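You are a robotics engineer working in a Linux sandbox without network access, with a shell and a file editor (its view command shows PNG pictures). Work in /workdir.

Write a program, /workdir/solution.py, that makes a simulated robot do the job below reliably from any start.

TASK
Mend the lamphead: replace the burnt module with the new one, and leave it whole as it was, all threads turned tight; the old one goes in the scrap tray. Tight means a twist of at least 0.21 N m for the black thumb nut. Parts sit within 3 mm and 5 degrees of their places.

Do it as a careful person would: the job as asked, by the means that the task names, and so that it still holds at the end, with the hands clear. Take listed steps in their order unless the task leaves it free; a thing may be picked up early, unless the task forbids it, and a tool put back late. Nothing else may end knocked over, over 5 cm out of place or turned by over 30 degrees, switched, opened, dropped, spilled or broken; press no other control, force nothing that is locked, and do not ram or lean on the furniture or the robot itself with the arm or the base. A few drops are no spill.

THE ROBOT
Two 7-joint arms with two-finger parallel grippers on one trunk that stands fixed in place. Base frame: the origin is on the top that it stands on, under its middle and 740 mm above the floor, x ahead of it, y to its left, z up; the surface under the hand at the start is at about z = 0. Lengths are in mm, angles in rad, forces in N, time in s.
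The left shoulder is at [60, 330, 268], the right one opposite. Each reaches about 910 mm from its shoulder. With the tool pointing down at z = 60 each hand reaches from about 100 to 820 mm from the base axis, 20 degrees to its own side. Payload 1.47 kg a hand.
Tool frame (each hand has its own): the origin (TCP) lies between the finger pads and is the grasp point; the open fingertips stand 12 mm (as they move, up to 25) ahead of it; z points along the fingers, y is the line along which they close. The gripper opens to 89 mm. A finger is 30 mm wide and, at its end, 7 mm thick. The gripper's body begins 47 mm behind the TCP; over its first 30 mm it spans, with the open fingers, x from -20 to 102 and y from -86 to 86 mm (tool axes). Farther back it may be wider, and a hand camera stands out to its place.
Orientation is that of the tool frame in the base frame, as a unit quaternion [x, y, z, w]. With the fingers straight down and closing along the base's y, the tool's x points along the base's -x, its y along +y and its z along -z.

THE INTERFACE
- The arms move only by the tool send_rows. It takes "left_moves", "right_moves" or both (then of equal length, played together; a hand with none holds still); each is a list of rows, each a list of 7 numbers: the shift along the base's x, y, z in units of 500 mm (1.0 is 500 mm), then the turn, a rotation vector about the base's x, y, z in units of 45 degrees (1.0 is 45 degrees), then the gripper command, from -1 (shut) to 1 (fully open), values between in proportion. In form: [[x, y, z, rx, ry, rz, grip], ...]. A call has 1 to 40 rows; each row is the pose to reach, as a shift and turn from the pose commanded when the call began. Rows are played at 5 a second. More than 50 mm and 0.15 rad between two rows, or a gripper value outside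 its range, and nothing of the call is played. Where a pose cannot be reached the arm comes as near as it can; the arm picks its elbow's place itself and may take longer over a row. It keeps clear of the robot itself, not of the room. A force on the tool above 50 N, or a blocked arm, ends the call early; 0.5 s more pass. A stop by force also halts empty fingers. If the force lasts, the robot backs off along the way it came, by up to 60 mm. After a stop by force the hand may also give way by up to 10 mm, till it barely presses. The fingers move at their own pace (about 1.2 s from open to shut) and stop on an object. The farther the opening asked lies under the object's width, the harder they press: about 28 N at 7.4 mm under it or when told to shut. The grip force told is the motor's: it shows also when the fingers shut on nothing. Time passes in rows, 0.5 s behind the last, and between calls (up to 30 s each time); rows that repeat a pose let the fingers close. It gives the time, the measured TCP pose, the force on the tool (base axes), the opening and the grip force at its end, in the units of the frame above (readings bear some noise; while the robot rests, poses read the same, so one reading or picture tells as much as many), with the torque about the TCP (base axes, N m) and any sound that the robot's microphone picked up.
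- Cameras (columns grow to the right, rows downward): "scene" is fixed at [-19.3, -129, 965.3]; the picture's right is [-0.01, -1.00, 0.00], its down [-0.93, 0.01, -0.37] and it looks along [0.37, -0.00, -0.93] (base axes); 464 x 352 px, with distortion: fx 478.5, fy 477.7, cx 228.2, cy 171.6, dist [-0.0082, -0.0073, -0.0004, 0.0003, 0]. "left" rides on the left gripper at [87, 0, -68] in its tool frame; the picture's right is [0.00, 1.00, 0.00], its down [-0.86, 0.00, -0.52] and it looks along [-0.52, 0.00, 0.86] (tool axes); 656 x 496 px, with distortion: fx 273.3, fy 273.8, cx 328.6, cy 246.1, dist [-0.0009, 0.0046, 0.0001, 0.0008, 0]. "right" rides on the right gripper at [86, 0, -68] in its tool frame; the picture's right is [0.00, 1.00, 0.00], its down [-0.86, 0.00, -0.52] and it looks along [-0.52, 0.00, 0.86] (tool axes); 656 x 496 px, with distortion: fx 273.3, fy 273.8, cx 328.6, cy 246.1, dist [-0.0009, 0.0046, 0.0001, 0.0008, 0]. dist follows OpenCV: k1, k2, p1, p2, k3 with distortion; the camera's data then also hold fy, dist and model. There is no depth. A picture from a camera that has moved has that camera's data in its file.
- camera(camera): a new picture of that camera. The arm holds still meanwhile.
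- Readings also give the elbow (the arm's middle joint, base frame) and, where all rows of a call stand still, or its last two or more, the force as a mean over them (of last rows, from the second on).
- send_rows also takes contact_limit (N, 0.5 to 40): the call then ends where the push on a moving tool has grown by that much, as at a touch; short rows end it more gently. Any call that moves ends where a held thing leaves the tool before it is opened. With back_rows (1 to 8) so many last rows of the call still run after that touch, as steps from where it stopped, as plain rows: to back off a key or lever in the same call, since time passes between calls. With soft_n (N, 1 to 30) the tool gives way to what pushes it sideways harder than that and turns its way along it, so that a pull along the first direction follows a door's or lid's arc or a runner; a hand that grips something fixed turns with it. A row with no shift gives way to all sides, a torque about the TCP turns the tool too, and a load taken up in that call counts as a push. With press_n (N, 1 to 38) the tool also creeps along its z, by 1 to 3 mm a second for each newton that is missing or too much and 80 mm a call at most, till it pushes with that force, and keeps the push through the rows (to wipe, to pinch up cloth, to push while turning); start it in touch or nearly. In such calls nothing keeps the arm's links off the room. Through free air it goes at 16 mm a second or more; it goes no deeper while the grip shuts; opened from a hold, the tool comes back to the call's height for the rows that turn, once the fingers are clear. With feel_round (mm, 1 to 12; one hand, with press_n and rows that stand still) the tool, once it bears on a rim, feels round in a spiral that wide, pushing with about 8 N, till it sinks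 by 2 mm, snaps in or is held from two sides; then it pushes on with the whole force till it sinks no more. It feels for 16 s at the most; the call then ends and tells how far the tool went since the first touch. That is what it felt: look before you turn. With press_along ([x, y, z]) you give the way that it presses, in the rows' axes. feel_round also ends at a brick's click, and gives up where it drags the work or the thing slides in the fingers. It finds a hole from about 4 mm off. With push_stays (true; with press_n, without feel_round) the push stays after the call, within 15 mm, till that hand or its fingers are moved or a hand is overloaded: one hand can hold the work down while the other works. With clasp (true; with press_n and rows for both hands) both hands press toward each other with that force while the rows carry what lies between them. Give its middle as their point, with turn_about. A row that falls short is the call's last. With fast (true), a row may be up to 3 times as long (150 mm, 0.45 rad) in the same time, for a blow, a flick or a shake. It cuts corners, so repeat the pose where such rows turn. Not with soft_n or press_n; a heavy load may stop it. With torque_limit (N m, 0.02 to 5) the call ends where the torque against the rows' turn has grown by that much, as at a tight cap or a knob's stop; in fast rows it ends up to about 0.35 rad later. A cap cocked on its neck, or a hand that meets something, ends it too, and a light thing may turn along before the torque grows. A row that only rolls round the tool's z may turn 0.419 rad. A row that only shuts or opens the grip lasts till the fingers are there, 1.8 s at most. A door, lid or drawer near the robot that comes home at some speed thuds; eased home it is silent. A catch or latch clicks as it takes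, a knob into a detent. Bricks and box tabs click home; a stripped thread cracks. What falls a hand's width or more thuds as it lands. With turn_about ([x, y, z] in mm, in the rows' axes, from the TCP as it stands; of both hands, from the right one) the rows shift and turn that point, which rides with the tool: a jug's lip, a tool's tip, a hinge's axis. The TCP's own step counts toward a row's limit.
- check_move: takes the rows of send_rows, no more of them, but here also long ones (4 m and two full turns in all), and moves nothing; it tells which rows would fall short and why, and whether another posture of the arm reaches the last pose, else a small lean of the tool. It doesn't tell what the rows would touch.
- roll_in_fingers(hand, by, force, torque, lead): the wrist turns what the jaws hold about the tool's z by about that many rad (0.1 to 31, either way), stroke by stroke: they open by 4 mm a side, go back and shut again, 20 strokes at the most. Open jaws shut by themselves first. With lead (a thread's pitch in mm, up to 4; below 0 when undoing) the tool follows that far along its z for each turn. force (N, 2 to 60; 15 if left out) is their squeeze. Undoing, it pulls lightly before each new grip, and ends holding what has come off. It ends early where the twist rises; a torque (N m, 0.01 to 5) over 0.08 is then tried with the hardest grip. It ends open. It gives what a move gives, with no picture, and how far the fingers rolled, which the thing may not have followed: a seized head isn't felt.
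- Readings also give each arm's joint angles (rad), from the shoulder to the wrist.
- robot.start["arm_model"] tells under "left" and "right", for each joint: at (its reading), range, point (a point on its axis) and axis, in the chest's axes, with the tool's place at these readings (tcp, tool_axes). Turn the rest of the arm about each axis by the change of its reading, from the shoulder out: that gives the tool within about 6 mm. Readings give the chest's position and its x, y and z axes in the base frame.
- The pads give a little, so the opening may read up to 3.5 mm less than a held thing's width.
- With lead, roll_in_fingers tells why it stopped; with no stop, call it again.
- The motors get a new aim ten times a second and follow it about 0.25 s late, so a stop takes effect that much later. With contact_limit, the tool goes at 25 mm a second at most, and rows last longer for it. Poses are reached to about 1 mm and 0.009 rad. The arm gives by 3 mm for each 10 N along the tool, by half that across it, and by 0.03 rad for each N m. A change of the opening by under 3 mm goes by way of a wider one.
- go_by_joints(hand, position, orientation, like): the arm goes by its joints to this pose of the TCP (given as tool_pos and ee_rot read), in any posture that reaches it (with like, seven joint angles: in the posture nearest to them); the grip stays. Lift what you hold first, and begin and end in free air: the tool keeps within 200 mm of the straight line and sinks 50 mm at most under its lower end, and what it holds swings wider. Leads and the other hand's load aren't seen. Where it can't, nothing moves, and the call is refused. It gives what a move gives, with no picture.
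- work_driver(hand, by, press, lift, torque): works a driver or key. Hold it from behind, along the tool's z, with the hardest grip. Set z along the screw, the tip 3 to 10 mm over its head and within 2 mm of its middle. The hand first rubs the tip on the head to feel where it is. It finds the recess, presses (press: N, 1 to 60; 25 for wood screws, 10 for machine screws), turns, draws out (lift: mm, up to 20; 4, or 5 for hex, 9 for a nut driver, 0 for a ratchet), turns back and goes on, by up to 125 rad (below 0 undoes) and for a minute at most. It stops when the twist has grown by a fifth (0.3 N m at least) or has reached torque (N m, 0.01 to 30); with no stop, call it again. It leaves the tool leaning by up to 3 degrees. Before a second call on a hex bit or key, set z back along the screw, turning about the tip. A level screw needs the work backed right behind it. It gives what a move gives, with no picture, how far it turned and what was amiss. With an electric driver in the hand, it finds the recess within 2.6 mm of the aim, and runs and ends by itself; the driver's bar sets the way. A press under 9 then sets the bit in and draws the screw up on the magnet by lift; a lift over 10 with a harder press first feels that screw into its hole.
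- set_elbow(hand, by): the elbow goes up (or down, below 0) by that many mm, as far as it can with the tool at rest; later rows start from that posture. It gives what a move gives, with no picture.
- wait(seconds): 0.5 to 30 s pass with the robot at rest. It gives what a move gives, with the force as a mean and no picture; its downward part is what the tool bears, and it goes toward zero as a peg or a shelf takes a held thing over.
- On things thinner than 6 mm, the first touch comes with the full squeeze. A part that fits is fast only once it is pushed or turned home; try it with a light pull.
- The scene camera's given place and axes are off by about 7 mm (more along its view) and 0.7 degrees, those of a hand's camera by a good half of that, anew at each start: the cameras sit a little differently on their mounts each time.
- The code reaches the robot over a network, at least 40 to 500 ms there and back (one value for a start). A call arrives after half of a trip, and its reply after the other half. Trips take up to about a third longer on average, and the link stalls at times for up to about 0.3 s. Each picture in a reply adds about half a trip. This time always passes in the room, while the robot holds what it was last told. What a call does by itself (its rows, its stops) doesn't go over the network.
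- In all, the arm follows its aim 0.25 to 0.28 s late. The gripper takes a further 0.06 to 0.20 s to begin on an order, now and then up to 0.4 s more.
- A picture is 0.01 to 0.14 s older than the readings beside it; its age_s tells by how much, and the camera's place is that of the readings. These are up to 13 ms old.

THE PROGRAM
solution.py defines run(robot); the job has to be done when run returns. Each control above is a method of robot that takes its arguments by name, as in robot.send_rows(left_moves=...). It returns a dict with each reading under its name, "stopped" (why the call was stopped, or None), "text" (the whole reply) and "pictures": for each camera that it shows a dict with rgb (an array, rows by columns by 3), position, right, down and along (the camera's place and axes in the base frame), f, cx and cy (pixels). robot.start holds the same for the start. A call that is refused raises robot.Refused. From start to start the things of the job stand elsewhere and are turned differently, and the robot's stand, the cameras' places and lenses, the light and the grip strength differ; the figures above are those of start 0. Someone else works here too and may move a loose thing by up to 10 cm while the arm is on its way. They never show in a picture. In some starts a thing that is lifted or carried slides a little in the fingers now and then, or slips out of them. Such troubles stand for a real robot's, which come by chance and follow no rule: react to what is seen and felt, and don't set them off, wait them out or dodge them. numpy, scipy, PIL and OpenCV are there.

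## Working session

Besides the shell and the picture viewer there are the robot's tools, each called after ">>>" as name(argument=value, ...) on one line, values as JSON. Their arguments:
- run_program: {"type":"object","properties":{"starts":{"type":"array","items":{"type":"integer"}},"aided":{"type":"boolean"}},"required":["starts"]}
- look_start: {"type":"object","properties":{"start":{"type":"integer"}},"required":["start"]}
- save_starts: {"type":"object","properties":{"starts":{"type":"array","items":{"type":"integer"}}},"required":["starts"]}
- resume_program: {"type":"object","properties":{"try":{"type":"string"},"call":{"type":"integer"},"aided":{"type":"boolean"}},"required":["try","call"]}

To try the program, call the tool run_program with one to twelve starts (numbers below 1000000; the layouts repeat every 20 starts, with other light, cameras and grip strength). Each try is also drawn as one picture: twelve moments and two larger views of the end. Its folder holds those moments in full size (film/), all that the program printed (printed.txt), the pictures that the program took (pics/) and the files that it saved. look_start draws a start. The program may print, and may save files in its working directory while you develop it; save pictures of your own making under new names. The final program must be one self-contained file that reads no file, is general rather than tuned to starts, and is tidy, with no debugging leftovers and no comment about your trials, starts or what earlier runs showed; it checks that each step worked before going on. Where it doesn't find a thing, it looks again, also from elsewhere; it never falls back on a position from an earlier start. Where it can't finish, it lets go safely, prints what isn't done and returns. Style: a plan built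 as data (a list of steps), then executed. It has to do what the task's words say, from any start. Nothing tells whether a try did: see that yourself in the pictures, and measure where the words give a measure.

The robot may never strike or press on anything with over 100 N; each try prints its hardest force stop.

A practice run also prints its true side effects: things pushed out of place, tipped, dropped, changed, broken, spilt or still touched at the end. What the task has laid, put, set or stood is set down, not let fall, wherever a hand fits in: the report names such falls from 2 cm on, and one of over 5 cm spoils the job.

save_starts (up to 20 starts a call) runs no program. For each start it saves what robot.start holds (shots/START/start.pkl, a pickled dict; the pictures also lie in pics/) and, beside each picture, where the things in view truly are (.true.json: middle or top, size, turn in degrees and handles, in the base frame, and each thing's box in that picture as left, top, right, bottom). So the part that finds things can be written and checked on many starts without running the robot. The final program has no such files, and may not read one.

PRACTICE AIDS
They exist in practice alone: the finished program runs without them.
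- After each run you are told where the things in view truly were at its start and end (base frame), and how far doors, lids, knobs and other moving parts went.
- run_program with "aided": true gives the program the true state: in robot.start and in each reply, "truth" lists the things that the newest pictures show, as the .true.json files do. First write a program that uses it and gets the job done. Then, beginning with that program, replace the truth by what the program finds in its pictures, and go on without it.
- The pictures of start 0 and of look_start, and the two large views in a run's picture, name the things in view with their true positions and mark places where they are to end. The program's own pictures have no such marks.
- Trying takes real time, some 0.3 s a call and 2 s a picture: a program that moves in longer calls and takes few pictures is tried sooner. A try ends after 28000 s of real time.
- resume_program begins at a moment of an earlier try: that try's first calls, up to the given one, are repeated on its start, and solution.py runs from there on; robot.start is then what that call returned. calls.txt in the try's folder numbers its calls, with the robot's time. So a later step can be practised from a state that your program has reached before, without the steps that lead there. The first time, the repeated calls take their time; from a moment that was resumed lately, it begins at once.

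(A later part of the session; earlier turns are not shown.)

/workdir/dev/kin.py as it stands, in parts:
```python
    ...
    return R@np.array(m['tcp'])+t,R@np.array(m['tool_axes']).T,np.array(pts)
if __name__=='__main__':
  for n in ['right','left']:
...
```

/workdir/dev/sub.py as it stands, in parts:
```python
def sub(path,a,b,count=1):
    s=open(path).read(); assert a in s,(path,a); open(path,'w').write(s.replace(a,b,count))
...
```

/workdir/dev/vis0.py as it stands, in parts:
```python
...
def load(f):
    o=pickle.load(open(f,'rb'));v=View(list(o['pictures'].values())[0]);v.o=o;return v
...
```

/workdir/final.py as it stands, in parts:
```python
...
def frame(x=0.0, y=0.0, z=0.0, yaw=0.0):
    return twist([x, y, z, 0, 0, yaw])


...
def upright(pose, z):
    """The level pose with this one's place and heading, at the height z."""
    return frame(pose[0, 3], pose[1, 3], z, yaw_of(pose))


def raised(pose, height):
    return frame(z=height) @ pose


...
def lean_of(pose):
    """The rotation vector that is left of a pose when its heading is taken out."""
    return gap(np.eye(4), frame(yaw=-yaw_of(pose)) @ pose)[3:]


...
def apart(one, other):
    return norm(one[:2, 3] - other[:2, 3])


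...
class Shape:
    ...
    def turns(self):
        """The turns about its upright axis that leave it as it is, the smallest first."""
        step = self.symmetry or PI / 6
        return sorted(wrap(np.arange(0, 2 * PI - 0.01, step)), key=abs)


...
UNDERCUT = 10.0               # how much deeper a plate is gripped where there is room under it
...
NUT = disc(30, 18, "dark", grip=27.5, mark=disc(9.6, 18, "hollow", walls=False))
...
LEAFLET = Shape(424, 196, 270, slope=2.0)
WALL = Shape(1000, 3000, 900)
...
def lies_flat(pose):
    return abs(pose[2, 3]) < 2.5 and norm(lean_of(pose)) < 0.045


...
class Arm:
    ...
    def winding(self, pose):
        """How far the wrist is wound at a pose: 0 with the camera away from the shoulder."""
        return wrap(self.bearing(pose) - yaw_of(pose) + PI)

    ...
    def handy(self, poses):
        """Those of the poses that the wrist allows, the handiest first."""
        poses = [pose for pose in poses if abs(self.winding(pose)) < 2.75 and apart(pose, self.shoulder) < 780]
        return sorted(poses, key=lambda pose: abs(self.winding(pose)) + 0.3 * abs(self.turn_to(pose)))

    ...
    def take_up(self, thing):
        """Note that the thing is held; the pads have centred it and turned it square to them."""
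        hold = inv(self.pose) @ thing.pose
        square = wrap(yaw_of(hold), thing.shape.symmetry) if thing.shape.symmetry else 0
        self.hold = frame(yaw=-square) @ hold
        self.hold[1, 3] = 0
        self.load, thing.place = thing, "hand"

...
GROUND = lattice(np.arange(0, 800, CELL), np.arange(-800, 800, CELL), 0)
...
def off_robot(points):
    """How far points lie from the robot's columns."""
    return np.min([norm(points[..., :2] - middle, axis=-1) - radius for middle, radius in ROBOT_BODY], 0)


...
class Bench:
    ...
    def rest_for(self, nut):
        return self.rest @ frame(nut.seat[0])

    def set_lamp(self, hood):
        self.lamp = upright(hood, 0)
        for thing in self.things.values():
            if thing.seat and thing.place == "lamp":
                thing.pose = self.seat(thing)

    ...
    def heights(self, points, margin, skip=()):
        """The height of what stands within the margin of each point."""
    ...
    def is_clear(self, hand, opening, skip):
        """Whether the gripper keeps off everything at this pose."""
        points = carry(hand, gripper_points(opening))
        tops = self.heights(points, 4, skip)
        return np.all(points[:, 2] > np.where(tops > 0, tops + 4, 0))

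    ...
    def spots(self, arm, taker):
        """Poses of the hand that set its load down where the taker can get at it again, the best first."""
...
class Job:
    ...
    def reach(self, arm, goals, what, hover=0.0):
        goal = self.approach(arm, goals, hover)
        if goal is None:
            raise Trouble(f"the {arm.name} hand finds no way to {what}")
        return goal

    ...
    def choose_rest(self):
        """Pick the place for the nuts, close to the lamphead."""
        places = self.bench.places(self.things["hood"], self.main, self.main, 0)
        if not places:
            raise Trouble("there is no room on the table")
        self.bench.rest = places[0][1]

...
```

```bash
cd /workdir; cat src/e_job.py
```

```text
# ---------------------------------------------------------------- the job

class Job:
    def __init__(self, robot):
        self.arms = [Arm(robot, "left"), Arm(robot, "right")]
        self.main, self.helper = self.arms
        self.bench = Bench()
        self.things = self.bench.things
        self.survey_shifts = cycle((0, 40, -40))

    # ---- getting about

    def travel(self, arm, goal, hover=0.0):
        """Go to the height `hover` over the goal, if there is a way there and on to the goal itself."""
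        for _, route in self.bench.routes(arm, raised(goal, hover))[:4]:
            if arm.can_follow(route + [goal, raised(goal, HOVER + 20)] * bool(hover)):
                arm.go(*route, step=24 if arm.load else 36)
                if arm.elbow_sags:
                    arm.raise_elbow()
                return True
        return False

    def approach(self, arm, goals, hover=0.0):
        """Travel to the first of the goals that is in reach; gives that goal."""
        for goal in goals:
            self.park(self.helper if arm is self.main else self.main)
            if self.travel(arm, goal, hover):
                return goal
        return None

    def reach(self, arm, goals, what, hover=0.0):
        goal = self.approach(arm, goals, hover)
        if goal is None:
            raise Trouble(f"the {arm.name} hand finds no way to {what}")
        return goal

    def park(self, arm):
        """Move a hand up and aside, out of the other's way."""
        if norm(gap(arm.pose, arm.parking)[:3]) > 20 and not self.travel(arm, arm.parking):
            arm.go(upright(arm.pose, arm.parking[2, 3]))
            if not self.travel(arm, arm.parking):
                arm.go_by_joints(arm.parking)

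    # ---- looking

    def look_at(self, arm, pose, height, aside=0.0):
        """A picture of a place from about this height; aside turns the hand from its handiest heading."""
        radius = np.clip(apart(pose, arm.shoulder), 270, 590)
        stand = arm.shoulder @ frame(yaw=arm.bearing(pose)) @ frame(radius, 0, height)
        stand[0, 3] = max(stand[0, 3], 190)
        first = np.clip(arm.winding(arm.pose), -1.4, 1.4) + aside
        windings = [wrap(first + more, 4.6) for more in (0, -0.8, 0.8, -1.6, 1.6)]
        self.reach(arm, (arm.wound(stand, w) @ frame(x=25) for w in windings), "a view")
        return arm.look()

    def sight(self, thing, view, reach):
        """Whether the view shows the thing lying flat near its last place; if so, its pose is renewed."""
        shape = thing.shape
        pose, score = search([view], shape, upright(thing.pose, 0), reach, self.bench.screen([thing]))
        if score > 0.45 and shape is not TRAY:
            pose, score = refine_level([view], shape, pose)
        if score > 0.45:
            thing.pose = pose
        return score > 0.45

    def likeliest(self, thing, shape, views, around, reach, rejected=()):
        """The best match for a thing that shows this shape, on the table or, if it is a plate, on top of something."""
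        screen = self.bench.screen([thing])

        def screened(eye, points):
            return np.any([screen(eye, points)] + [norm(points[..., :2] - pose[:2, 3], axis=-1) < 25 for pose in rejected], 0)

        matches = [search(views, shape, upright(around, z), reach, screened) for z in (0, 15, 35, 65, 95)[:1 + 4 * shape.is_plate]]
        return max(matches, key=lambda match: match[1] - match[0][2, 3] / 600)

    def measure(self, thing, views, around):
        """Whether close views show the thing, in any of its guises; if so, its pose is renewed."""
        fits = []
        for shape in thing.guises:
            pose, score = self.likeliest(thing, shape, views, around, 60)
            pose, support = refine_resting(views, shape, pose) if score > 0.3 and shape is not TRAY else (pose, score)
            fits.append((score * support, shape, pose))
        quality, shape, pose = max(fits, key=lambda fit: fit[0])
        if quality > 0.3:
            thing.place, thing.shape, thing.pose = "table", shape, facing_top(views, pose) if shape is ON_EDGE else pose
        return quality > 0.3

    def seek(self, thing, arm):
        """Look for a loose thing round its last place, ever more widely; tells whether it was found."""
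        rejected = []
        if not arm.load:
            arm.spread(89)
        for height, reach in ((170, 130), (220, 170), (260, 210), (260, 250), (300, 290), (300, 290)):
            view = self.look_at(arm, thing.pose, height, 1.5)
            pose, score = max((self.likeliest(thing, shape, [view], thing.pose, reach, rejected) for shape in thing.guises),
                              key=lambda match: match[1])
            if score > 0.35:
                if self.measure(thing, [self.look_at(arm, pose, 130 + max(pose[2, 3], 20), 1.5) for _ in range(3)], pose):
                    return True
                rejected.append(pose)
        return False

    def find(self, thing, arm):
        if not self.seek(thing, arm):
            raise Trouble(f"the {thing.name} is nowhere to be seen")

    def retrace(self, thing):
        """Find a part that has got away: on the table, or else back on its seat if it was near there."""
        seat = self.bench.seat(thing)
        threaded = apart(thing.pose, seat) < 4 and seat[2, 3] + 1 < thing.pose[2, 3] < STUD_TOP - 3 and thing.shape.is_plate
        if threaded or not self.seek(thing, self.main):
            if apart(thing.pose, seat) > 120:
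                raise Trouble(f"the {thing.name} is nowhere to be seen")
            thing.place, thing.shape, thing.pose = "lamp", thing.guises[0], seat

    def check_hold(self, arm, resting=False):
        """Measure how the load sits in the hand: while it rests, how far along; when lifted, how far it has slid down."""
        shape, view = arm.load.shape, arm.look()
        spread = (4, 0.1, 5, 0.002, 0.1, 0.003) if shape.is_plate else (4 if resting else 0.2, 0.01, 0.05 if resting else 5, 1e-5, 1e-5, 1e-5)
        square = frame(*arm.hold[:3, 3]) @ twist([0, 0, 0, *carry(frame(yaw=yaw_of(arm.hold)), lean_of(arm.hold))])
        pose, support = max((refine([view], shape, raised(view.hand @ square, -drop), spread, reach=16)
                             for drop in (0, 10)[:2 - resting]), key=lambda fit: round(fit[1] * 5))
        if support > 0.45:
            arm.hold = inv(view.hand) @ pose @ inv(square) @ arm.hold
            arm.check_load()
        return support > 0.45

    # ---- picking up and setting down

    def grasps(self, arm, thing, leans, shifts=(0,)):
        """Poses of the open hand round a loose thing that touch nothing else."""
        shape = thing.shape
        for shift in shifts:
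            for lean in leans:
                low = max(shape.grip - fingertip(shape.width), 15 * np.sin(abs(lean)))
                tips = twist([0, 0, low, 0, lean, 0]) @ frame(z=fingertip(shape.width))
                hands = [thing.pose @ frame(x=shift, yaw=turn) @ tips for turn in shape.turns()]
                hands = [hand for hand in arm.handy(hands) if self.bench.is_clear(hand, shape.width + 22, [thing])]
                yield from hands[:3]

    def pick_up(self, thing, arm, grasp):
        """Go down round a loose thing, shut the fingers on it and lift it a little."""
        arm.settle(raised(grasp, 22), 0.7)
        if arm.feel_to(grasp, 4):
            thing.place = "lost"
            raise Trouble(f"the fingers met something beside the {thing.name}")
        if arm.pose[2, 3] > grasp[2, 3] + 0.8:
            arm.feel_to(grasp, 4)
        arm.close_on(thing)
        if lies_flat(upright(thing.pose, 0) if norm(lean_of(thing.pose)) < 0.5 else thing.pose) and thing.shape is thing.guises[0]:
            self.check_hold(arm, resting=True)
        arm.lift(12)

    def take(self, thing, arm, leans=(0,), shifts=(0,)):
        """Pick a loose thing up; False where this hand cannot get at it."""
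        shape = thing.shape
        for _ in range(5):
            arm.spread(shape.width + 22)
            grasp = self.approach(arm, self.grasps(arm, thing, leans, shifts), HOVER)
            if grasp is None:
                return False
            expected = thing.pose
            if lies_flat(expected) and not self.sight(thing, arm.look(), 110):
                self.find(thing, arm)
                if thing.shape is not shape:
                    break
            elif apart(expected, thing.pose) < 8 and abs(yaw_of(inv(expected) @ thing.pose)) < 0.15:
                self.pick_up(thing, arm, thing.pose @ inv(expected) @ grasp)
                return True
        raise Trouble(f"the {thing.name} does not keep its place")

    def hand_over(self, thing, taker):
        """Move a thing that the taker cannot grasp squarely to a place where it can."""
        giver = self.helper if taker is self.main else self.main
        leans = (0.25, -0.25, 0.45, -0.45)
        shifts = (0, 35, -35, 65, -65) if thing.shape.is_plate else (0,)
        for arm, manner in ((taker, (0,)), (giver, (0,)), (taker, leans), (giver, leans)):
            if self.take(thing, arm, manner, shifts):
                return self.lay_aside(arm, taker)
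        raise Trouble(f"neither hand can get at the {thing.name}")

    def turn_over(self, thing):
        """Give a toppled module a quarter turn: grasp it leaning one way and set it down leaning the other."""
        arm, lying = self.main, thing.shape
        turned = thing.guises[0] if lying is ON_EDGE else ON_EDGE
        arm.spread(lying.width + 22)
        for heading in (0,) if lying is ON_EDGE else lying.turns():
            middle = thing.pose @ frame(z=lying.height / 2, yaw=heading)
            for turn, lean, after in ((0, PI / 3, PI / 6), (PI, -PI / 6, PI / 3)):
                ahead, up = (max(16 * np.sin(abs(angle)) - shape.height / 2, 0) for angle, shape in ((after, turned), (lean, lying)))
                grasp = middle @ frame(ahead, 0, up, turn) @ pitched(lean) @ frame(z=fingertip(lying.width))
                if arm.handy([grasp]) and self.bench.is_clear(grasp, lying.width + 22, [thing]) and self.approach(arm, [grasp], HOVER) is not None:
                    self.pick_up(thing, arm, grasp)
                    thing.shape, thing.pose = turned, middle @ pitched(PI / 2) @ frame(z=-turned.height / 2)
                    arm.hold = inv(grasp) @ thing.pose
                    return self.lay_aside(arm, arm)
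        self.hand_over(thing, arm)

    def fetch(self, thing, arm):
        """Get a loose thing squarely into this hand."""
        if thing.place == "lost":
            self.retrace(thing)
        if thing.place == "lamp":
            return self.unscrew(thing) if thing.shape is NUT else self.lift_off(thing)
        for _ in range(6):
            if thing.shape is not thing.guises[0]:
                self.turn_over(thing)
            elif lies_flat(thing.pose) and self.take(thing, arm):
                return
            else:
                self.hand_over(thing, arm)
        raise Trouble(f"the {arm.name} hand cannot get at the {thing.name}")

    def set_down(self, arm, hand, place):
        """Lower the load by touch to where it should rest, and let go of it there."""
        thing, floor = arm.load, TRAY_FLOOR if place == "tray" else 0
        on_fingertips = floor + fingertip(arm.opening)
        arm.settle(raised(hand, arm.pose[2, 3] - hand[2, 3]), 1.5)
        arm.feel_to(raised(hand, on_fingertips - 6 - hand[2, 3]), 3)
        if arm.pose[2, 3] > max(hand[2, 3], on_fingertips) + 8:
            if place == "table":
                self.bench.block(hand, thing.shape)
            raise Trouble(f"the {thing.name} met something on the way down")
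        arm.release(place)
        thing.pose = upright(thing.pose, floor)
        arm.go(raised(arm.pose, HOVER + 10))

    def lay_aside(self, arm, taker):
        """Set the load down on the table: a nut at its end of the rest if that is free, all else on any free place."""
        thing, bench, hands = arm.load, self.bench, []
        if thing.shape is NUT and not bench.heights(bench.rest_for(thing)[None, :3, 3], 30).any():
            hands = arm.handy([bench.rest_for(thing) @ frame(yaw=turn) @ inv(arm.hold) for turn in NUT.turns()])
            hands = [hand for hand in hands if bench.is_clear(hand, NUT.width + 24, [thing])][:4]
        hand = self.approach(arm, hands, hover=20)
        if hand is None:
            hand = self.reach(arm, bench.spots(arm, taker), f"a free place for the {thing.name}", hover=20)
        spot = hand @ arm.hold
        if thing.shape.is_plate:
            self.check_hold(arm)
        self.set_down(arm, spot @ inv(arm.hold), "table")
        if not self.sight(thing, arm.look(), 60):
            self.find(thing, arm)

    def check_rest(self):
        """Whether the nuts lie ready as a rest for a plate; one that has strayed is laid back."""
        arm, bench = self.main, self.bench
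        view = self.look_at(arm, bench.rest, 180)
        for nut in bench.nuts:
            if nut.place == "lost" or not self.sight(nut, view, 110):
                self.find(nut, arm)
        for nut in bench.nuts:
            if apart(nut.pose, bench.rest_for(nut)) > 8:
                self.fetch(nut, arm)
                self.lay_aside(arm, arm)
        return all(apart(nut.pose, bench.rest_for(nut)) < 8 for nut in bench.nuts)

    def grip_deeper(self, arm):
        """Lay a plate across the two nuts for a moment, so that the fingers can take it with more than their tips."""
        thing = arm.load
        hands = arm.handy([self.bench.rest @ frame(z=NUT.height, yaw=turn) @ inv(arm.hold) for turn in thing.shape.turns()])
        hands = [hand for hand in hands if self.bench.is_clear(raised(hand, -UNDERCUT), thing.shape.width + 14, [thing])]
        hand = self.approach(arm, sorted(hands, key=lambda hand: abs(arm.turn_to(hand))), hover=20)
        if hand is None:
            return
        lying = hand @ arm.hold
        self.check_hold(arm)
        hand = lying @ inv(arm.hold)
        arm.settle(raised(hand, 12), 1.0)
        if arm.feel_to(raised(hand, -5), 3) and abs(self.underside() - NUT.height) < 4:
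            arm.release("table")
            thing.pose = upright(thing.pose, NUT.height)
            arm.feel_to(upright(arm.pose, NUT.height + thing.shape.grip - UNDERCUT), 4)
            arm.close_on(thing)
            self.check_hold(arm, resting=True)
        arm.lift(15)

    # ---- at the lamphead

    def lower_over(self, thing, hands):
        """Bring the open fingers round a part that sits in the lamphead."""
        arm = self.main
        arm.spread(thing.shape.width + (16 if thing.shape is NUT else 24))
        grasp = self.reach(arm, hands, f"the {thing.name}", hover=20)
        arm.settle(raised(grasp, 20), 0.5)
        if arm.feel_to(grasp, 5):
            raise Trouble(f"the fingers met something beside the {thing.name}")

    def across_lamp(self, poses):
        """Of a part's poses, those at which the fingers close across the lamphead."""
< truncated lines 291-339 >
...on it."""
        bench, views, shift = self.bench, [], next(self.survey_shifts)
        for arm in self.arms:
            arm.go(upright(arm.pose, arm.parking[2, 3]))
        for arm in self.arms:
            self.park(arm)
        for arm in self.arms:
            own = [arm.look()]
            for x, y, yaw in ((350, 330, -PI / 2), (350, 100, PI), (300, 50, PI / 2)):
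                if self.approach(arm, [frame(x + shift, y * arm.side, arm.parking[2, 3], yaw * arm.side)]) is not None:
                    own.append(arm.look())
            arm.camera.learn_table(own)
            views += own
        bare = np.any([(value > 0.5) & seen for value, seen in (overhead(view, "table", GROUND) for view in views)], 0)
        bare = ~ndimage.binary_opening(~bare)
        leaflet, score = find_leaflet(GROUND, bare)
        back = GROUND[bare.mean(1) > 0.2, 0, 0].max(initial=600)
        bench.fixtures = [(frame(back + WALL.length / 2), WALL)] + [(leaflet, LEAFLET)] * int(score > 0.7)
        for name, z in (("hood", self.things["hood"].seat[1]), ("scrap tray", 0), ("new module", 0)):
            thing = self.things[name]
            pose, score = search(views, thing.shape, frame(350, 0, z, -PI / 2), 620, bench.screen([thing]) if not z else None)
            if score < 0.35:
                raise Trouble(f"the {name} is nowhere to be seen")
            thing.pose = pose
            if z:
                bench.set_lamp(pose)
        bench.bare = bare | (bench.heights(GROUND, 30) > 0)
        module = self.things["new module"].pose
        self.main, self.helper = sorted(self.arms, key=lambda arm: apart(arm.shoulder, bench.lamp) + 0.1 * apart(arm.shoulder, module))

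    def measure_lamp(self):
        """Find the lamphead's exact pose, and the camera's error with it, from views all round the hood."""
        arm, hood = self.main, self.things["hood"]
        arm.spread(89)
        views = []
        wide = [frame(60 * (-1) ** (i // 2), 0, 200, i * PI / 4) for i in range(8)]
        close = [frame(0, 0, 150 if i % 2 else 112, i * PI / 2) for i in range(4)]
        for stands, order in ((wide, 1), (close, -1)):
            hands = [self.bench.lamp @ stand for stand in stands]
            for hand in sorted(arm.handy(hands), key=lambda hand: order * arm.winding(hand)):
                if self.approach(arm, [hand]) is not None:
                    views.append(arm.look())
            if len(views) < 4:
                raise Trouble("too few views of the lamphead are in reach")
            pose, support = refine_level(views, HOOD, hood.pose, reach=16, calibrate=True)
            if support < 0.6:
                raise Trouble("the hood's outline does not fit the pictures")
            self.bench.set_lamp(pose)
        arm.camera.doubt = 0.01

    def choose_rest(self):
        """Pick the place for the nuts, close to the lamphead."""
        places = self.bench.places(self.things["hood"], self.main, self.main, 0)
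        if not places:
            raise Trouble("there is no room on the table")
        self.bench.rest = places[0][1]

    def remove(self, name):
        """Take a nut or a plate off the lamphead and lay it on the table."""
        thing = self.things[name]
        if thing.place == "lost":
            self.retrace(thing)
        if thing.place != "table":
            self.fetch(thing, self.main)
            self.lay_aside(self.main, self.main)
        elif not lies_flat(thing.pose):
            self.hand_over(thing, self.main)

    def nest_brightness(self):
        """How white the tops of the three modules are."""
        arm, lamp = self.main, self.bench.lamp
        arm.spread(70)
        self.reach(arm, arm.handy([lamp @ frame(z=150, yaw=yaw) @ frame(x=45) for yaw in np.arange(4) * PI / 2]), "a view of the modules")
        view = arm.look()
        rim = np.array([(x, y, NEST_FLOOR + MODULE.height) for x in (-13, 0, 13) for y in (-13, 0, 13) if x or y])
        return [np.median(view.sample(view.measure("white"), carry(lamp @ frame(x), rim))) for x in NESTS]

    def spot_burnt(self):
        whiteness = self.nest_brightness()
        darkest, second = np.sort(whiteness)[:2]
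        if darkest > 0.2 or second < 0.5:
            raise Trouble("the modules do not show which one is burnt")
        burnt = self.things["burnt module"]
        burnt.seat = self.things["new module"].seat = (NESTS[int(np.argmin(whiteness))], NEST_FLOOR)
        burnt.pose = self.bench.seat(burnt)

    def over_tray_floor(self, view, pose):
        """Whether the view shows the scrap tray all round this place."""
        value, seen = overhead(view, TRAY.tone, carry(upright(pose, TRAY_FLOOR), disc(60).outline()[0]))
        return seen.sum() > 8 and np.mean(value[seen] > 0.3) > 0.7

    def lies_in_tray(self, thing, view):
        """Whether the view shows the burnt module in the scrap tray."""
        tray = self.things["scrap tray"].pose
        pose, score = search([view], BURNT, upright(tray, TRAY_FLOOR), 40,
                             lambda eye, points: TRAY.depth(*np.moveaxis(carry(inv(tray), points), -1, 0)[:2]) > 0)
        return score > 0.3 and self.over_tray_floor(view, pose)

    def scrap(self, name):
        """Take the burnt module out and set it down in the scrap tray."""
        thing, tray = self.things[name], self.things["scrap tray"]
        if thing.place == "lost" and apart(thing.pose, tray.pose) < 150:
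            nearest = min(self.arms, key=lambda arm: apart(arm.shoulder, tray.pose))
            self.find(tray, nearest)
            if self.lies_in_tray(thing, self.look_at(nearest, tray.pose, 110)):
                thing.place, thing.pose = "tray", tray.pose
                return
        for arm in (self.main, self.helper):
            if self.main.load:
                self.lay_aside(self.main, arm)
            self.fetch(thing, arm)
            for _ in range(3):
                floors = [tray.pose @ frame(z=TRAY_FLOOR, yaw=turn) @ inv(arm.hold) for turn in np.arange(8) * PI / 4]
                hand = self.approach(arm, arm.handy(floors)[:3], hover=50)
                if hand is None:
                    break
                if self.over_tray_floor(arm.look(), tray.pose):
                    self.set_down(arm, hand, "tray")
                    if self.lies_in_tray(thing, arm.look()):
                        return
                    thing.place = "lost"
                    raise Trouble(f"the {name} is not to be seen in the tray")
                self.find(tray, arm)
        raise Trouble("neither hand can get at the scrap tray")

    def nest(self, name):
        """Set the new module into the empty nest."""
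        arm, thing = self.main, self.things[name]
        self.remove(name)
        self.fetch(thing, arm)
        hands = [self.bench.seat(thing) @ frame(yaw=turn) @ inv(arm.hold) for turn in MODULE.turns()]
        seats = [hand @ arm.hold for hand in arm.handy(self.across_lamp(hands))]
        seat = self.bring_over_seat(thing, seats, NEST_FLOOR + MODULE.height)
        hand = seat @ inv(arm.hold)
        arm.settle(raised(hand, MODULE.height + 4))
        arm.feel_to(raised(hand, -3), 4, step=2.5)
        if NEST_FLOOR + 1.5 < self.underside() < NEST_FLOOR + 7:
            arm.move(arm.pose, press_n=8, feel_round=3)
        if self.underside() > NEST_FLOOR + 2.5:
            raise Trouble(f"the {name} does not go down into its nest")
        arm.release("lamp")
        thing.pose = seat
        arm.lift(35)
        thing.pose, support = refine_level([arm.look()], MODULE, seat)
        if support < 0.45 or apart(thing.pose, seat) > 1.8 or abs(yaw_of(inv(seat) @ thing.pose)) > 0.06:
            raise Trouble(f"the {name} does not sit squarely in its nest")

    def stack(self, name):
        """Thread a plate onto the two studs and lower it to its seat, if it can be the way round it was."""
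        arm, thing = self.main, self.things[name]
        self.remove(name)
        ready = self.check_rest()
        self.fetch(thing, arm)
        if ready:
            self.grip_deeper(arm)
        seats = [self.bench.seat(thing) @ frame(yaw=turn) for turn in thing.shape.turns()]
        seat = self.bring_over_seat(thing, [seat for seat in seats if arm.handy([seat @ inv(arm.hold)])], STUD_TOP)
        for along, across in ((0, 0), (0, 0), (1.2, 0), (-1.2, 0), (0, 1.2), (0, -1.2)):
            hand = seat @ frame(along, across) @ inv(arm.hold)
            arm.settle(raised(hand, STUD_TOP + 4 - thing.seat[1]))
            arm.feel_to(raised(hand, STUD_TOP - 8 - thing.seat[1]), 9, step=2)
            height = STUD_TOP + 1
            while thing.seat[1] + 0.8 < self.underside() < height - 2.5:
                height = self.underside()
                arm.feel_to(raised(arm.pose, thing.seat[1] - 3 - height), 9)
            if self.underside() < thing.seat[1] + 2.2:
                arm.release("lamp")
                thing.pose = seat
                return arm.lift(18)
            arm.lift(STUD_TOP + 14 - self.underside())
            if not self.check_hold(arm):
                break
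        raise Trouble(f"the {name} does not go onto the studs")

    def start_nut(self, nut):
        """Set a nut onto the beginning of its stud's thread."""
        arm = self.main
        self.fetch(nut, arm)
        seat = self.bring_over_seat(nut, [hand @ arm.hold for hand in self.at_stud(nut)], STUD_TOP)
        over = upright(self.bench.seat(nut), STUD_TOP + 3) @ frame(yaw=yaw_of(seat) - yaw_of(self.bench.lamp))
        for along, across in ((0, 0), (0.9, 0), (-0.9, 0), (0, 0.9), (0, -0.9), (1.8, 0), (-1.8, 0)):
            hand = over @ frame(along, across) @ inv(arm.hold)
            arm.settle(hand, 0.3)
            arm.feel_to(raised(hand, -13), 5, step=1.5)
            if self.underside() < STUD_TOP - 4.5:
                nut.place, nut.pose, arm.load = "lamp", upright(over, self.underside()), None
                return
            arm.lift(hand[2, 3] - arm.pose[2, 3])
        raise Trouble(f"the {nut.name} does not go onto its stud")

    def screw_on(self, name):
        """Put a nut on its stud and turn it down until it is tight on the hood."""
        arm, nut = self.main, self.things[name]
        self.remove(name)
        self.start_nut(nut)
        left, stopped = (STUD_TOP - 4 - nut.seat[1]) / THREAD_PITCH * 2 * PI, ""
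        for _ in range(7):
            rolled, stopped = arm.roll(float(np.clip(left, 1, 31)), TIGHT)
            left -= rolled
            if stopped or left < 0.5:
                break
        if "torque" not in stopped:
            raise Trouble(f"the {name} did not come tight ({stopped or 'the twist never rose'})")
        arm.lift(25)
        self.unwind(arm)
        seat = self.bench.seat(nut)
        nut.pose, support = refine([arm.look()], NUT, raised(seat, 1), (0.2, 0.2, 4, 1e-5, 1e-5, 1e-5), reach=12)
        if support < 0.35 or nut.pose[2, 3] > seat[2, 3] + 2.5:
            raise Trouble(f"the {name} has stopped short of the hood")

    def check_tight(self, name):
        """Try a nut once more: it must bear the full twist without turning on."""
        arm, nut = self.main, self.things[name]
        self.lower_over(nut, self.at_stud(nut))
        for _ in range(3):
            rolled, stopped = arm.roll(1.5, TIGHT)
            if "torque" in stopped and rolled < 0.25:
                arm.lift(25)
                return self.unwind(arm)
        raise Trouble(f"the {name} does not bear the twist")

    def inspect(self):
        """See that the hood sits in its place."""
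        hood = self.things["hood"]
        self.main.spread(89)
        views = [self.look_at(self.main, hood.pose, 190, aside) for aside in (0, 1.5)]
        pose, support = refine(views, HOOD, self.bench.seat(hood), (3, 3, 3, 1e-5, 0.03, 0.05))
        miss = gap(self.bench.seat(hood), pose)
        if support < 0.6 or norm(miss[:3]) > 2.5 or norm(miss[3:]) > 0.04:
            raise Trouble("the hood does not sit in its place")

    def clear_hands(self):
        for arm in self.arms:
            self.park(arm)

    # ---- after trouble

    def recover(self):
        """Get the hands free of the work, and empty, so that the step can begin anew."""
        for arm in self.arms:
            if not arm.load and arm.opening < 5:
                arm.set_fingers(40)
            on_lamp = arm.load and self.bench.heights(arm.pose[None, :3, 3], 20)[0] > 50
            height = max(20, STUD_TOP + 10 - (arm.pose @ arm.hold)[2, 3]) if on_lamp else 25
            if arm.pose[2, 3] < 150 and arm.can_follow([raised(arm.pose, height)]):
                arm.lift(height)
            if arm.load:
                self.lay_aside(arm, self.main)

    def let_go(self):
        """Put down whatever is held where it is, and move the hands off."""
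        for arm in self.arms:
            if arm.load:
                arm.feel_to(raised(arm.pose, -(arm.pose @ arm.hold)[2, 3] - 5), 3)
                arm.release("lost")
        self.clear_hands()


PLAN = [
    ("find the things on the table", Job.survey),
    ("measure the lamphead", Job.measure_lamp),
    ("choose a place for the nuts", Job.choose_rest),
    ("unscrew the first nut", Job.remove, "first nut"),
    ("unscrew the second nut", Job.remove, "second nut"),
    ("take the hood off", Job.remove, "hood"),
    ("take the lens plate off", Job.remove, "lens plate"),
    ("take the reflector off", Job.remove, "reflector"),
    ("tell which module is burnt", Job.spot_burnt),
    ("put the burnt module in the scrap tray", Job.scrap, "burnt module"),
    ("set the new module in", Job.nest, "new module"),
    ("put the reflector back", Job.stack, "reflector"),
    ("put the lens plate back", Job.stack, "lens plate"),
    ("put the hood back", Job.stack, "hood"),
    ("screw the first nut on", Job.screw_on, "first nut"),
    ("screw the second nut on", Job.screw_on, "second nut"),
    ("check that the first nut is tight", Job.check_tight, "first nut"),
    ("check that the second nut is tight", Job.check_tight, "second nut"),
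    ("look the lamphead over", Job.inspect),
    ("move the hands clear", Job.clear_hands),
]
ATTEMPTS = 6


def attempt(robot, what, action, *arguments):
    """Whether an action went through; says what was amiss if not."""
    try:
        action(*arguments)
    except (Trouble, robot.Refused) as trouble:
        print(f"{what}: {trouble}")
        return False
    return True


def run(robot):
    job = Job(robot)
    for number, (what, step, *arguments) in enumerate(PLAN):
        for _ in range(ATTEMPTS):
            if attempt(robot, what, step, job, *arguments):
                break
            any(attempt(robot, "free the hands", job.recover) for _ in range(3))
        else:
            attempt(robot, "let go", job.let_go)
            print("Not done: " + "; ".join(what for what, *_ in PLAN[number:]))
            return
    print("Done: the lamphead is mended, both nuts are tight and the burnt module is in the scrap tray.")
```

```bash
cd /workdir; sed -n 286,342p src/e_job.py; cat dev/debug.py dev/build.sh dev/sub.py dev/lg.sh dev/vt.py dev/t10.py; ls runs
```

```text
        if arm.feel_to(grasp, 5):
            raise Trouble(f"the fingers met something beside the {thing.name}")

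    def across_lamp(self, poses):
        """Of a part's poses, those at which the fingers close across the lamphead."""
        return [pose for pose in poses if abs(np.sin(yaw_of(pose) - yaw_of(self.bench.lamp))) < 0.5]

    def lift_off(self, thing):
        arm = self.main
        hands = [thing.pose @ frame(z=thing.shape.grip - UNDERCUT * thing.shape.is_plate, yaw=turn) for turn in thing.shape.turns()]
        self.lower_over(thing, arm.handy(self.across_lamp(hands)))
        arm.close_on(thing)
        arm.lift(STUD_TOP + 8 - thing.pose[2, 3] if thing.shape.is_plate else 22)

    def at_stud(self, nut):
        """Poses of the hand round a nut that sits on its stud."""
        grasp = self.bench.seat(nut) @ frame(z=NUT.grip)
        return [self.main.wound(grasp, winding) for winding in (0, 0.7, -0.7, 1.4, -1.4)]

    def unscrew(self, nut):
        arm = self.main
        self.lower_over(nut, self.at_stud(nut))
        for _ in range(7):
            _, stopped = arm.roll(-31, torque=0.6)
            if stopped and abs(arm.opening - NUT.width) < 3:
                nut.pose = arm.pose @ frame(z=NUT_FREE - arm.pose[2, 3])
                arm.take_up(nut)
                arm.lift(16)
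                return self.unwind(arm)
            if stopped:
                break
        raise Trouble(f"the {nut.name} does not come off ({stopped or 'it turns on and on'})")

    def unwind(self, arm):
        """Turn the wrist back after rolling and bring the elbow up again."""
        self.approach(arm, [arm.wound(arm.pose, 0)])
        arm.raise_elbow()

    def bring_over_seat(self, thing, seats, entry):
        """Carry the load to just over the height `entry` at its seat; gives the pose that it is to have."""
        arm = self.main
        hands = [upright(seat, entry) @ inv(arm.hold) for seat in seats]
        seat = self.reach(arm, hands, f"the seat of the {thing.name}", hover=12) @ arm.hold
        if not self.check_hold(arm) or thing.shape is NUT and arm.hold[2, 3] < -NUT.grip - 5:
            raise Trouble(f"the {thing.name} has slid in the fingers")
        return upright(seat, thing.seat[1])

    def underside(self):
        return (self.main.pose @ self.main.hold)[2, 3]

    # ---- the steps of the plan

    def survey(self):
        """Look the table over from both sides and find the things on it."""
        bench, views, shift = self.bench, [], next(self.survey_shifts)
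        for arm in self.arms:
            arm.go(upright(arm.pose, arm.parking[2, 3]))


# ================================================================ development logging
import pickle as _pk, time as _tm, sys as _sys, traceback as _tb
_LOG = open("log.txt", "w")
_STATE = {"n": 0, "job": None, "t": 0}
def _log(*a):
    print(f"[{_STATE['t']:.0f}]", *a, file=_LOG); _LOG.flush()
def _p(pose):
    if pose is None: return "None"
    lean = np.degrees(gap(np.eye(4), frame(yaw=-yaw_of(pose)) @ pose)[3:5])
    return f"({pose[0,3]:.1f},{pose[1,3]:.1f},{pose[2,3]:.1f} y{np.degrees(yaw_of(pose)):.1f} l{lean[0]:.1f},{lean[1]:.1f})"
def _fmt(x):
    if isinstance(x, np.ndarray) and x.shape == (4, 4): return _p(x)
    if isinstance(x, (Thing, Arm)): return x.name
    if isinstance(x, Shape): return x.tone
    if isinstance(x, View): return f"view{x.n}"
    if isinstance(x, (float, np.floating)): return f"{x:.2f}"
    if isinstance(x, (tuple, list)) and len(x) < 4: return "[" + " ".join(map(_fmt, x)) + "]"
    if isinstance(x, (str, int, bool, np.bool_)) or x is None: return str(x)[:200]
    return "."
def _trace(owner, name):
    f = owner[name] if isinstance(owner, dict) else getattr(owner, name)
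    def g(*a, **k):
        try: r = f(*a, **k)
        except Trouble as e: r = e
        extra = ""
        if a and isinstance(a[0], Arm):
            m = a[0]; _STATE["t"] = m.reply["time_s"]
            extra = f" @{_p(m.pose)} op{m.opening} F{m.read('ft_force').tolist()} j{m.read('joint angles').round(1).tolist()}" + (f" STOP {m.reply['stopped'][:140]}" if m.reply["stopped"] else "")
            if name == "move": a = (a[0], a[-1])
        if name == "check_hold": extra = " hold" + _p(a[1].hold)
        if isinstance(r, Trouble):
            _log(name, *[_fmt(x) for x in a], "-> TROUBLE", extra, a[0].reply["text"][-300:].replace("\n", "|") if "short" in str(r) and isinstance(a[0], Arm) else ""); raise r
        if name == "measure": extra = _p(a[1].pose) + a[1].shape.tone
        if name != "search" or len(a[0]) > 1 or r[1] > 0.35: _log(name, *[_fmt(x) for x in a], "->", _fmt(r), extra)
        return r
    if isinstance(owner, dict): owner[name] = g
    else: setattr(owner, name, g)
for _n in ("move", "roll", "set_fingers", "raise_elbow"): _trace(Arm, _n)
for _n in ("check_hold", "nest_brightness", "lies_in_tray", "over_tray_floor", "measure", "check_rest"): _trace(Job, _n)
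for _n in ("refine", "find_leaflet", "search"): _trace(globals(), _n)
def _look(self):
    o = self.robot.camera(camera=self.name)
    v = View(self.camera, o["pictures"][self.name], self.pose, self.opening)
    _STATE["n"] += 1; v.n = _STATE["n"]
    pic = dict(o["pictures"][self.name]); pic["rgb"] = cv2.imencode(".png", pic["rgb"])[1]
    _pk.dump({"picture": pic, "hand": v.hand, "opening": self.opening, "camera": vars(self.camera), "truth": o.get("truth"), "hold": self.hold if self.load else None,
              "load": self.load and self.load.name}, open(f"v{v.n:03d}.pkl", "wb"))
    near = [f"{t['name']}{t['centre']}y{t['yaw']}t{t['tilt']}" for t in o.get("truth") or [] if "centre" in t and (t["tilt"] > 3 or np.hypot(*(np.array(t["centre"][:2]) - v.hand[:2, 3])) < 130 and not (t["centre"][2] in (51, 64, 77, 84, 85, 99) and abs(t["centre"][0] % 50 - 25) > 22 and v.hand[2, 3] > 0))]
    _log("look", self.name, v.n, _p(v.hand), *near)
    return v
Arm.look = _look
def _can(self, poses):
    try: t = self.robot.check_move(**self.rows(self.pose, poses))["text"]
    except self.robot.Refused as e: t = "fall short REFUSED " + str(e)
    if "fall short" in t: _log("  no way", self.name, _p(poses[-1]), len(poses), t[:170])
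    return "fall short" not in t
Arm.can_follow = _can
def attempt(robot, what, action, *arguments):
    _log("=====", what)
    try:
        action(*arguments)
    except (Trouble, robot.Refused) as trouble:
        _STATE["prints"] = _STATE.get("prints", 0) + 1
        if _STATE.get("last") != str(trouble) and _STATE["prints"] < 9: print(f"[{_STATE['t']:.0f}] {what}: {str(trouble)[:130]}")
        _STATE["last"] = str(trouble); _log("!!!!!", what, trouble)
        if "slipped" in str(trouble):
            j = arguments[0] if arguments else action.__self__
            for m in j.arms:
                if m.pose[2, 3] < 300:
                    _log("   slip at", _p(m.pose), m.opening, m.reply["stopped"], [m.reply[k] for k in m.reply if "sound" in k])
                    for t in j.things.values():
                        if t.place == "lost": _log("   lost", t.name, _p(t.pose))
        return False
    if what == "measure the lamphead":
        j = arguments[0]; _log("camera", gap(np.eye(4), j.main.camera.error).round(4), _p(j.bench.lamp))
    return True
_run = run
def run(robot):
    try: _run(robot)
    except Exception as e:
        _log(_tb.format_exc()); print("CRASH", repr(e), _tb.extract_tb(e.__traceback__)[-1][1:3])
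#!/bin/bash
cd /workdir
cat src/a_geometry.py src/b_vision.py src/c_arm.py src/d_bench.py src/e_job.py > final.py
if [ "$1" = final ]; then cp final.py solution.py; else cat final.py dev/debug.py $1 > solution.py; fi
python3 -m py_compile solution.py && wc -l solution.py
def sub(path,a,b,count=1):
    s=open(path).read(); assert a in s,(path,a); open(path,'w').write(s.replace(a,b,count))
G,V,A,B,J,D=['/workdir/'+p for p in ('src/a_geometry.py','src/b_vision.py','src/c_arm.py','src/d_bench.py','src/e_job.py','dev/debug.py')]
def cut(path,a,b,new):
    s=open(path).read(); i=s.index(a); j=s.index(b,i) if b else len(s); open(path,'w').write(s[:i]+new+s[j:])
#!/bin/bash
# lg.sh run from to : compact log
awk -v a=$2 -v b=$3 '{t=substr($1,2,length($1)-2)+0; if(t>=a&&t<=b)print}' /workdir/runs/$1/log.txt | sed -E 's/ j\[[^]]*\]//; s/stopped in row [0-9]+ \((left|right) hand\): the force on the tool changed by as much as was asked; the commanded pose now lies on the row.s line, as far along as the tool got/TOUCH/; s/ STOP .*//; s/ l-?0\.0,-?0\.0//g; s/(left|right) //; s/black thumb nut/nut/g; s/\.0([],y])/\1/g' | cut -c1-${4:-200}
import sys,pickle,time
exec(open('/workdir/src/a_geometry.py').read()+open('/workdir/src/b_vision.py').read())
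def handpose(r,n):
    p=frame(*r[n+'_tool_pos']);p[:3,:3]=Rotation.from_quat(r[n+'_ee_rot']).as_matrix()*[-1,1,-1];return p
def cams(s):
    d=pickle.load(open(f'/workdir/shots/{s}/start.pkl','rb'))
    return {n:Camera(inv(handpose(d,n))@camera_pose(d['pictures'][n])) for n in ('left','right')}
def mk(o,C):
    if isinstance(o,str): o=pickle.load(open(o,'rb'))
    n=list(o['pictures'])[0];v=View(C[n],o['pictures'][n],camera_pose(o['pictures'][n])@inv(C[n].seat),o.get('reading',{n+'_opening':89})[n+'_opening']);v.o=o;v.n=n;return v
def survey(s,run='013'):
    C=cams(s);V=[mk(o,C) for o in pickle.load(open(f'/workdir/runs/{run}_start{s}/survey.pkl','rb')) if o['cam']!='scene']
    for n in C: C[n].learn_table([v for v in V if v.n==n])
    return C,V
def tr(views,name,low=None):
    T=[t for v in views for t in v.o['truth'] if t['name']==name and (low is None or (t['centre'][2]<20)==low)]
    return [frame(*t['centre'][:2],t['foot_top_z'][0],np.radians(t['yaw'])) for t in T]
def err(p,t,sym=PI):
    g=gap(t,p);return f"{g[0]:.2f} {g[1]:.2f} {g[2]:.2f} yaw {np.degrees(wrap(yaw_of(p)-yaw_of(t),sym or 1e-9)):.2f}"
def draw(v,shape=None,pose=None,mask=True):
    im=v.rgb.astype(np.uint8)[:,:,::-1].copy()
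    if mask: im[cv2.morphologyEx(v.clear,cv2.MORPH_GRADIENT,np.ones((2,2)))>0]=(0,255,255)
    if shape is not None:
        P,f,a,c=edges(v,shape,pose,3)
        for q in v.project(carry(pose,shape.outline()[0])): cv2.circle(im,tuple(int(k) for k in q.round()),0,(0,0,255))
        for q in f: cv2.circle(im,tuple(int(k) for k in q.round()),1,(0,255,0))
    return im
def mont(ims,cols,sc=1,out='/workdir/dev/m.png'):
    ims=[cv2.resize(i,None,fx=sc,fy=sc,interpolation=cv2.INTER_AREA) for i in ims]
    while len(ims)%cols: ims.append(ims[0]*0)
    cv2.imwrite(out,np.vstack([np.hstack(ims[i:i+cols]) for i in range(0,len(ims),cols)]))
def lv(run,n):
    d=pickle.load(open(f'/workdir/runs/{run}/v{n:03d}.pkl','rb'))
    p=dict(d['picture']);p['rgb']=cv2.imdecode(p['rgb'],1)
    c=Camera(**d['camera']);v=View(c,p,d['hand'] if 'hand' in d else camera_pose(p)@inv(c.seat),d['opening']);v.d=d;v.n=n;return v
def crop(im,v,point,half=90,sc=3):
    c=v.project(np.array(point,float)).round().astype(int)
    im=cv2.copyMakeBorder(im,half,half,half,half,cv2.BORDER_CONSTANT)
    return cv2.resize(im[c[1]:c[1]+2*half,c[0]:c[0]+2*half],None,fx=sc,fy=sc,interpolation=cv2.INTER_CUBIC)
def grey(v,name): return cv2.cvtColor((np.clip(v.measure(name)*0.7+0.2,0,1)*255).astype(np.uint8),cv2.COLOR_GRAY2BGR)
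import pickle,sys,time,json,glob
exec(open('/workdir/final.py').read())
B=pickle.load(open('/workdir/dev/bare.pkl','rb'))
class R:
    class Refused(Exception): pass
    def __init__(s,start): s.start=start
class FA(Arm):
    def can_follow(s,p): return True
    def go(s,*w,**k):
        s.p=w[-1]; s.path+= [x for x in w] if s.load else []
        if s.load: s.load.pose=s.p@s.hold
    pose=property(lambda s:s.p)
    opening=56
    def read(s,k): return np.r_[np.zeros(6),-s.side*s.winding(s.p)]
ims=[]
for s,(bare,lf,sc) in B.items():
    st=pickle.load(open(f'/workdir/shots/{s}/start.pkl','rb'))
    T=json.load(open(glob.glob(f'/workdir/shots/{s}/pics/*scene.true.json')[0]));T=T if isinstance(T,list) else T['things']
    j=Job(R(st));b=j.bench
    for a in j.arms: a.__class__=FA;a.p=a.parking;a.path=[]
    g=lambda n,f=lambda t:True:[frame(*t['centre'][:2],0,np.radians(t['yaw'])) for t in T if n in t['name'] and f(t)][0]
    b.set_lamp(frame(*g('hood')[:2,3],0,-PI/2));j.things['scrap tray'].pose=g('tray');j.things['new module'].pose=g('module',lambda t:t['centre'][2]<20)
    back = GROUND[bare.mean(1) > 0.2, 0, 0].max(initial=600)
    b.fixtures=[(frame(back+500),WALL),(lf,LEAFLET)];b.bare=bare|(b.heights(GROUND,30)>0)
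    j.main,j.helper=sorted(j.arms,key=lambda a:apart(a.shoulder,b.lamp)+0.1*apart(a.shoulder,j.things['new module'].pose));a=j.main
    paths=[];t0=time.time()
    for n in ('first nut','second nut','hood','lens plate','reflector'):
        t=j.things[n];sh=t.shape
        h=j.handy(a,[t.pose@frame(z=sh.grip-7*sh.is_plate,yaw=k) for k in sh.turns()])[0]
        a.p=h;a.take_up(t);a.go(raised(h,112-t.pose[2,3]));a.path=[]
        spots=list(b.spots(a,a))
        sp=j.reach(a,[x@inv(a.hold) for x in spots],'x',20)@a.hold
        paths.append([p@a.hold for p in a.path]);t.pose=sp;t.place='table';a.load=None
    H=b.heights(GROUND,0);im=np.full(H.shape+(3,),230,np.uint8);im[~b.bare|(off_robot(GROUND)<0)]=80;im[H>0]=(160,120,60);im[H>28]=(60,60,160)
    im=cv2.resize(im,None,fx=2,fy=2,interpolation=0)
    for P in paths:
        for p in P: cv2.circle(im,(int((p[1,3]+800)/2.5),int(p[0,3]/2.5)),1,(0,160,0) if p[2,3]<45 else (0,0,0) if p[2,3]<130 else (255,0,255),-1)
    im=np.ascontiguousarray(im[:270,30:560][::-1,::-1]);cv2.putText(im,f"{s} {a.name} {time.time()-t0:.0f}s",(3,20),0,0.6,(0,160,0),2)
    ims.append(cv2.copyMakeBorder(im,1,1,1,1,0,value=(0,255,255)))
cv2.imwrite('/workdir/dev/m.png',np.vstack([np.hstack(ims[i:i+3]) for i in range(0,12,3)]))
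002_start0
003_start0
004_start0
005_start0
006_start0
007_start0
008_start0
009_start0
010_start0
011_start0
012_start1
012_start5
012_start9
013_start0
013_start1
013_start13
013_start14
013_start2
013_start3
013_start4
013_start5
013_start6
013_start7
013_start8
013_start9
014_start0
014_start2
014_start9
015_start1
015_start12
015_start16
015_start19
015_start2
015_start3
015_start4
015_start5
015_start6
015_start7
015_start8
015_start9
016_start1
016_start12
016_start16
016_start19
016_start2
016_start3
016_start4
016_start5
016_start6
016_start7
016_start8
016_start9
017_start0
017_start1
017_start16
017_start19
017_start2
017_start4
017_start5
017_start6
017_start7
017_start8
```

```bash
cd /workdir; cat > /tmp/e6.py <<'E'
exec(open('/workdir/dev/sub.py').read())
sub(J,"""        if lies_flat(upright(thing.pose, 0) if norm(lean_of(thing.pose)) < 0.5 else thing.pose) and thing.shape is thing.guises[0]:
""","""        if thing.shape is thing.guises[0]:
""")
E
python3 /tmp/e6.py; dev/build.sh
cat > dev/t10.py <<'E'
import pickle,sys,time,json,glob
exec(open('/workdir/final.py').read())
B=pickle.load(open('/workdir/dev/bare.pkl','rb'))
class R:
    class Refused(Exception): pass
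    def __init__(s,start): s.start=start
class FA(Arm):
    def can_follow(s,p): return True
    def go(s,*w,**k):
        s.p=w[-1]; s.path+= [x for x in w] if s.load else []
        if s.load: s.load.pose=s.p@s.hold
    pose=property(lambda s:s.p)
    opening=56
    elbow_sags=False
    def read(s,k): return np.r_[np.zeros(6),-s.side*s.winding(s.p)]
def setup(s):
    bare,lf,sc=B[s]
    st=pickle.load(open(f'/workdir/shots/{s}/start.pkl','rb'))
    T=json.load(open(glob.glob(f'/workdir/shots/{s}/pics/*scene.true.json')[0]));T=T if isinstance(T,list) else T['things']
    j=Job(R(st));b=j.bench
    for a in j.arms: a.__class__=FA;a.p=a.parking;a.path=[]
    g=lambda n,f=lambda t:True:[frame(*t['centre'][:2],0,np.radians(t['yaw'])) for t in T if n in t['name'] and f(t)][0]
    b.set_lamp(frame(*g('hood')[:2,3],0,-PI/2));j.things['scrap tray'].pose=g('tray');j.things['new module'].pose=g('module',lambda t:t['centre'][2]<20)
    back = GROUND[bare.mean(1) > 0.2, 0, 0].max(initial=600)
    b.fixtures=[(frame(back+500),WALL),(lf,LEAFLET)];b.bare=bare|(b.heights(GROUND,30)>0)
    j.main,j.helper=sorted(j.arms,key=lambda a:apart(a.shoulder,b.lamp)+0.1*apart(a.shoulder,j.things['new module'].pose))
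    return j,b,j.main
if __name__=='__main__':
  ims=[]
  for s in B:
    j,b,a=setup(s)
    paths=[];t0=time.time();j.choose_rest()
    for n in ('first nut','second nut','hood','lens plate','reflector'):
        t=j.things[n];sh=t.shape
        h=a.handy([t.pose@frame(z=sh.grip-UNDERCUT*sh.is_plate,yaw=k) for k in sh.turns()])[0]
        a.p=h;a.take_up(t);a.go(raised(h,112-t.pose[2,3]));a.path=[]
        if sh is NUT:
            hands = a.handy([b.rest_for(t) @ frame(yaw=turn) @ inv(a.hold) for turn in NUT.turns()])
            hands = [hand for hand in hands if b.is_clear(hand, NUT.width + 24, [t])][:4]
        else: hands=b.spots(a,a)
        sp=j.reach(a,hands,'x',20)@a.hold
        paths.append([p@a.hold for p in a.path]);t.pose=sp;t.place='table';a.load=None
    H=b.heights(GROUND,0);im=np.full(H.shape+(3,),230,np.uint8);im[~b.bare|(off_robot(GROUND)<0)]=80;im[H>0]=(160,120,60);im[H>28]=(60,60,160)
    im=cv2.resize(im,None,fx=2,fy=2,interpolation=0)
    for P in paths:
        for p in P: cv2.circle(im,(int((p[1,3]+800)/2.5),int(p[0,3]/2.5)),1,(0,160,0) if p[2,3]<45 else (0,0,0) if p[2,3]<130 else (255,0,255),-1)
    im=np.ascontiguousarray(im[:270,30:560][::-1,::-1]);cv2.putText(im,f"{s} {a.name} {time.time()-t0:.0f}s",(3,20),0,0.6,(0,160,0),2)
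    ims.append(cv2.copyMakeBorder(im,1,1,1,1,0,value=(0,255,255)))
  cv2.imwrite('/workdir/dev/m.png',np.vstack([np.hstack(ims[i:i+3]) for i in range(0,12,3)]))
E
time python3 dev/t10.py; nproc
```

```text
1518 solution.py
2
real	1m17.633s
user	1m13.373s
sys	0m4.141s
```

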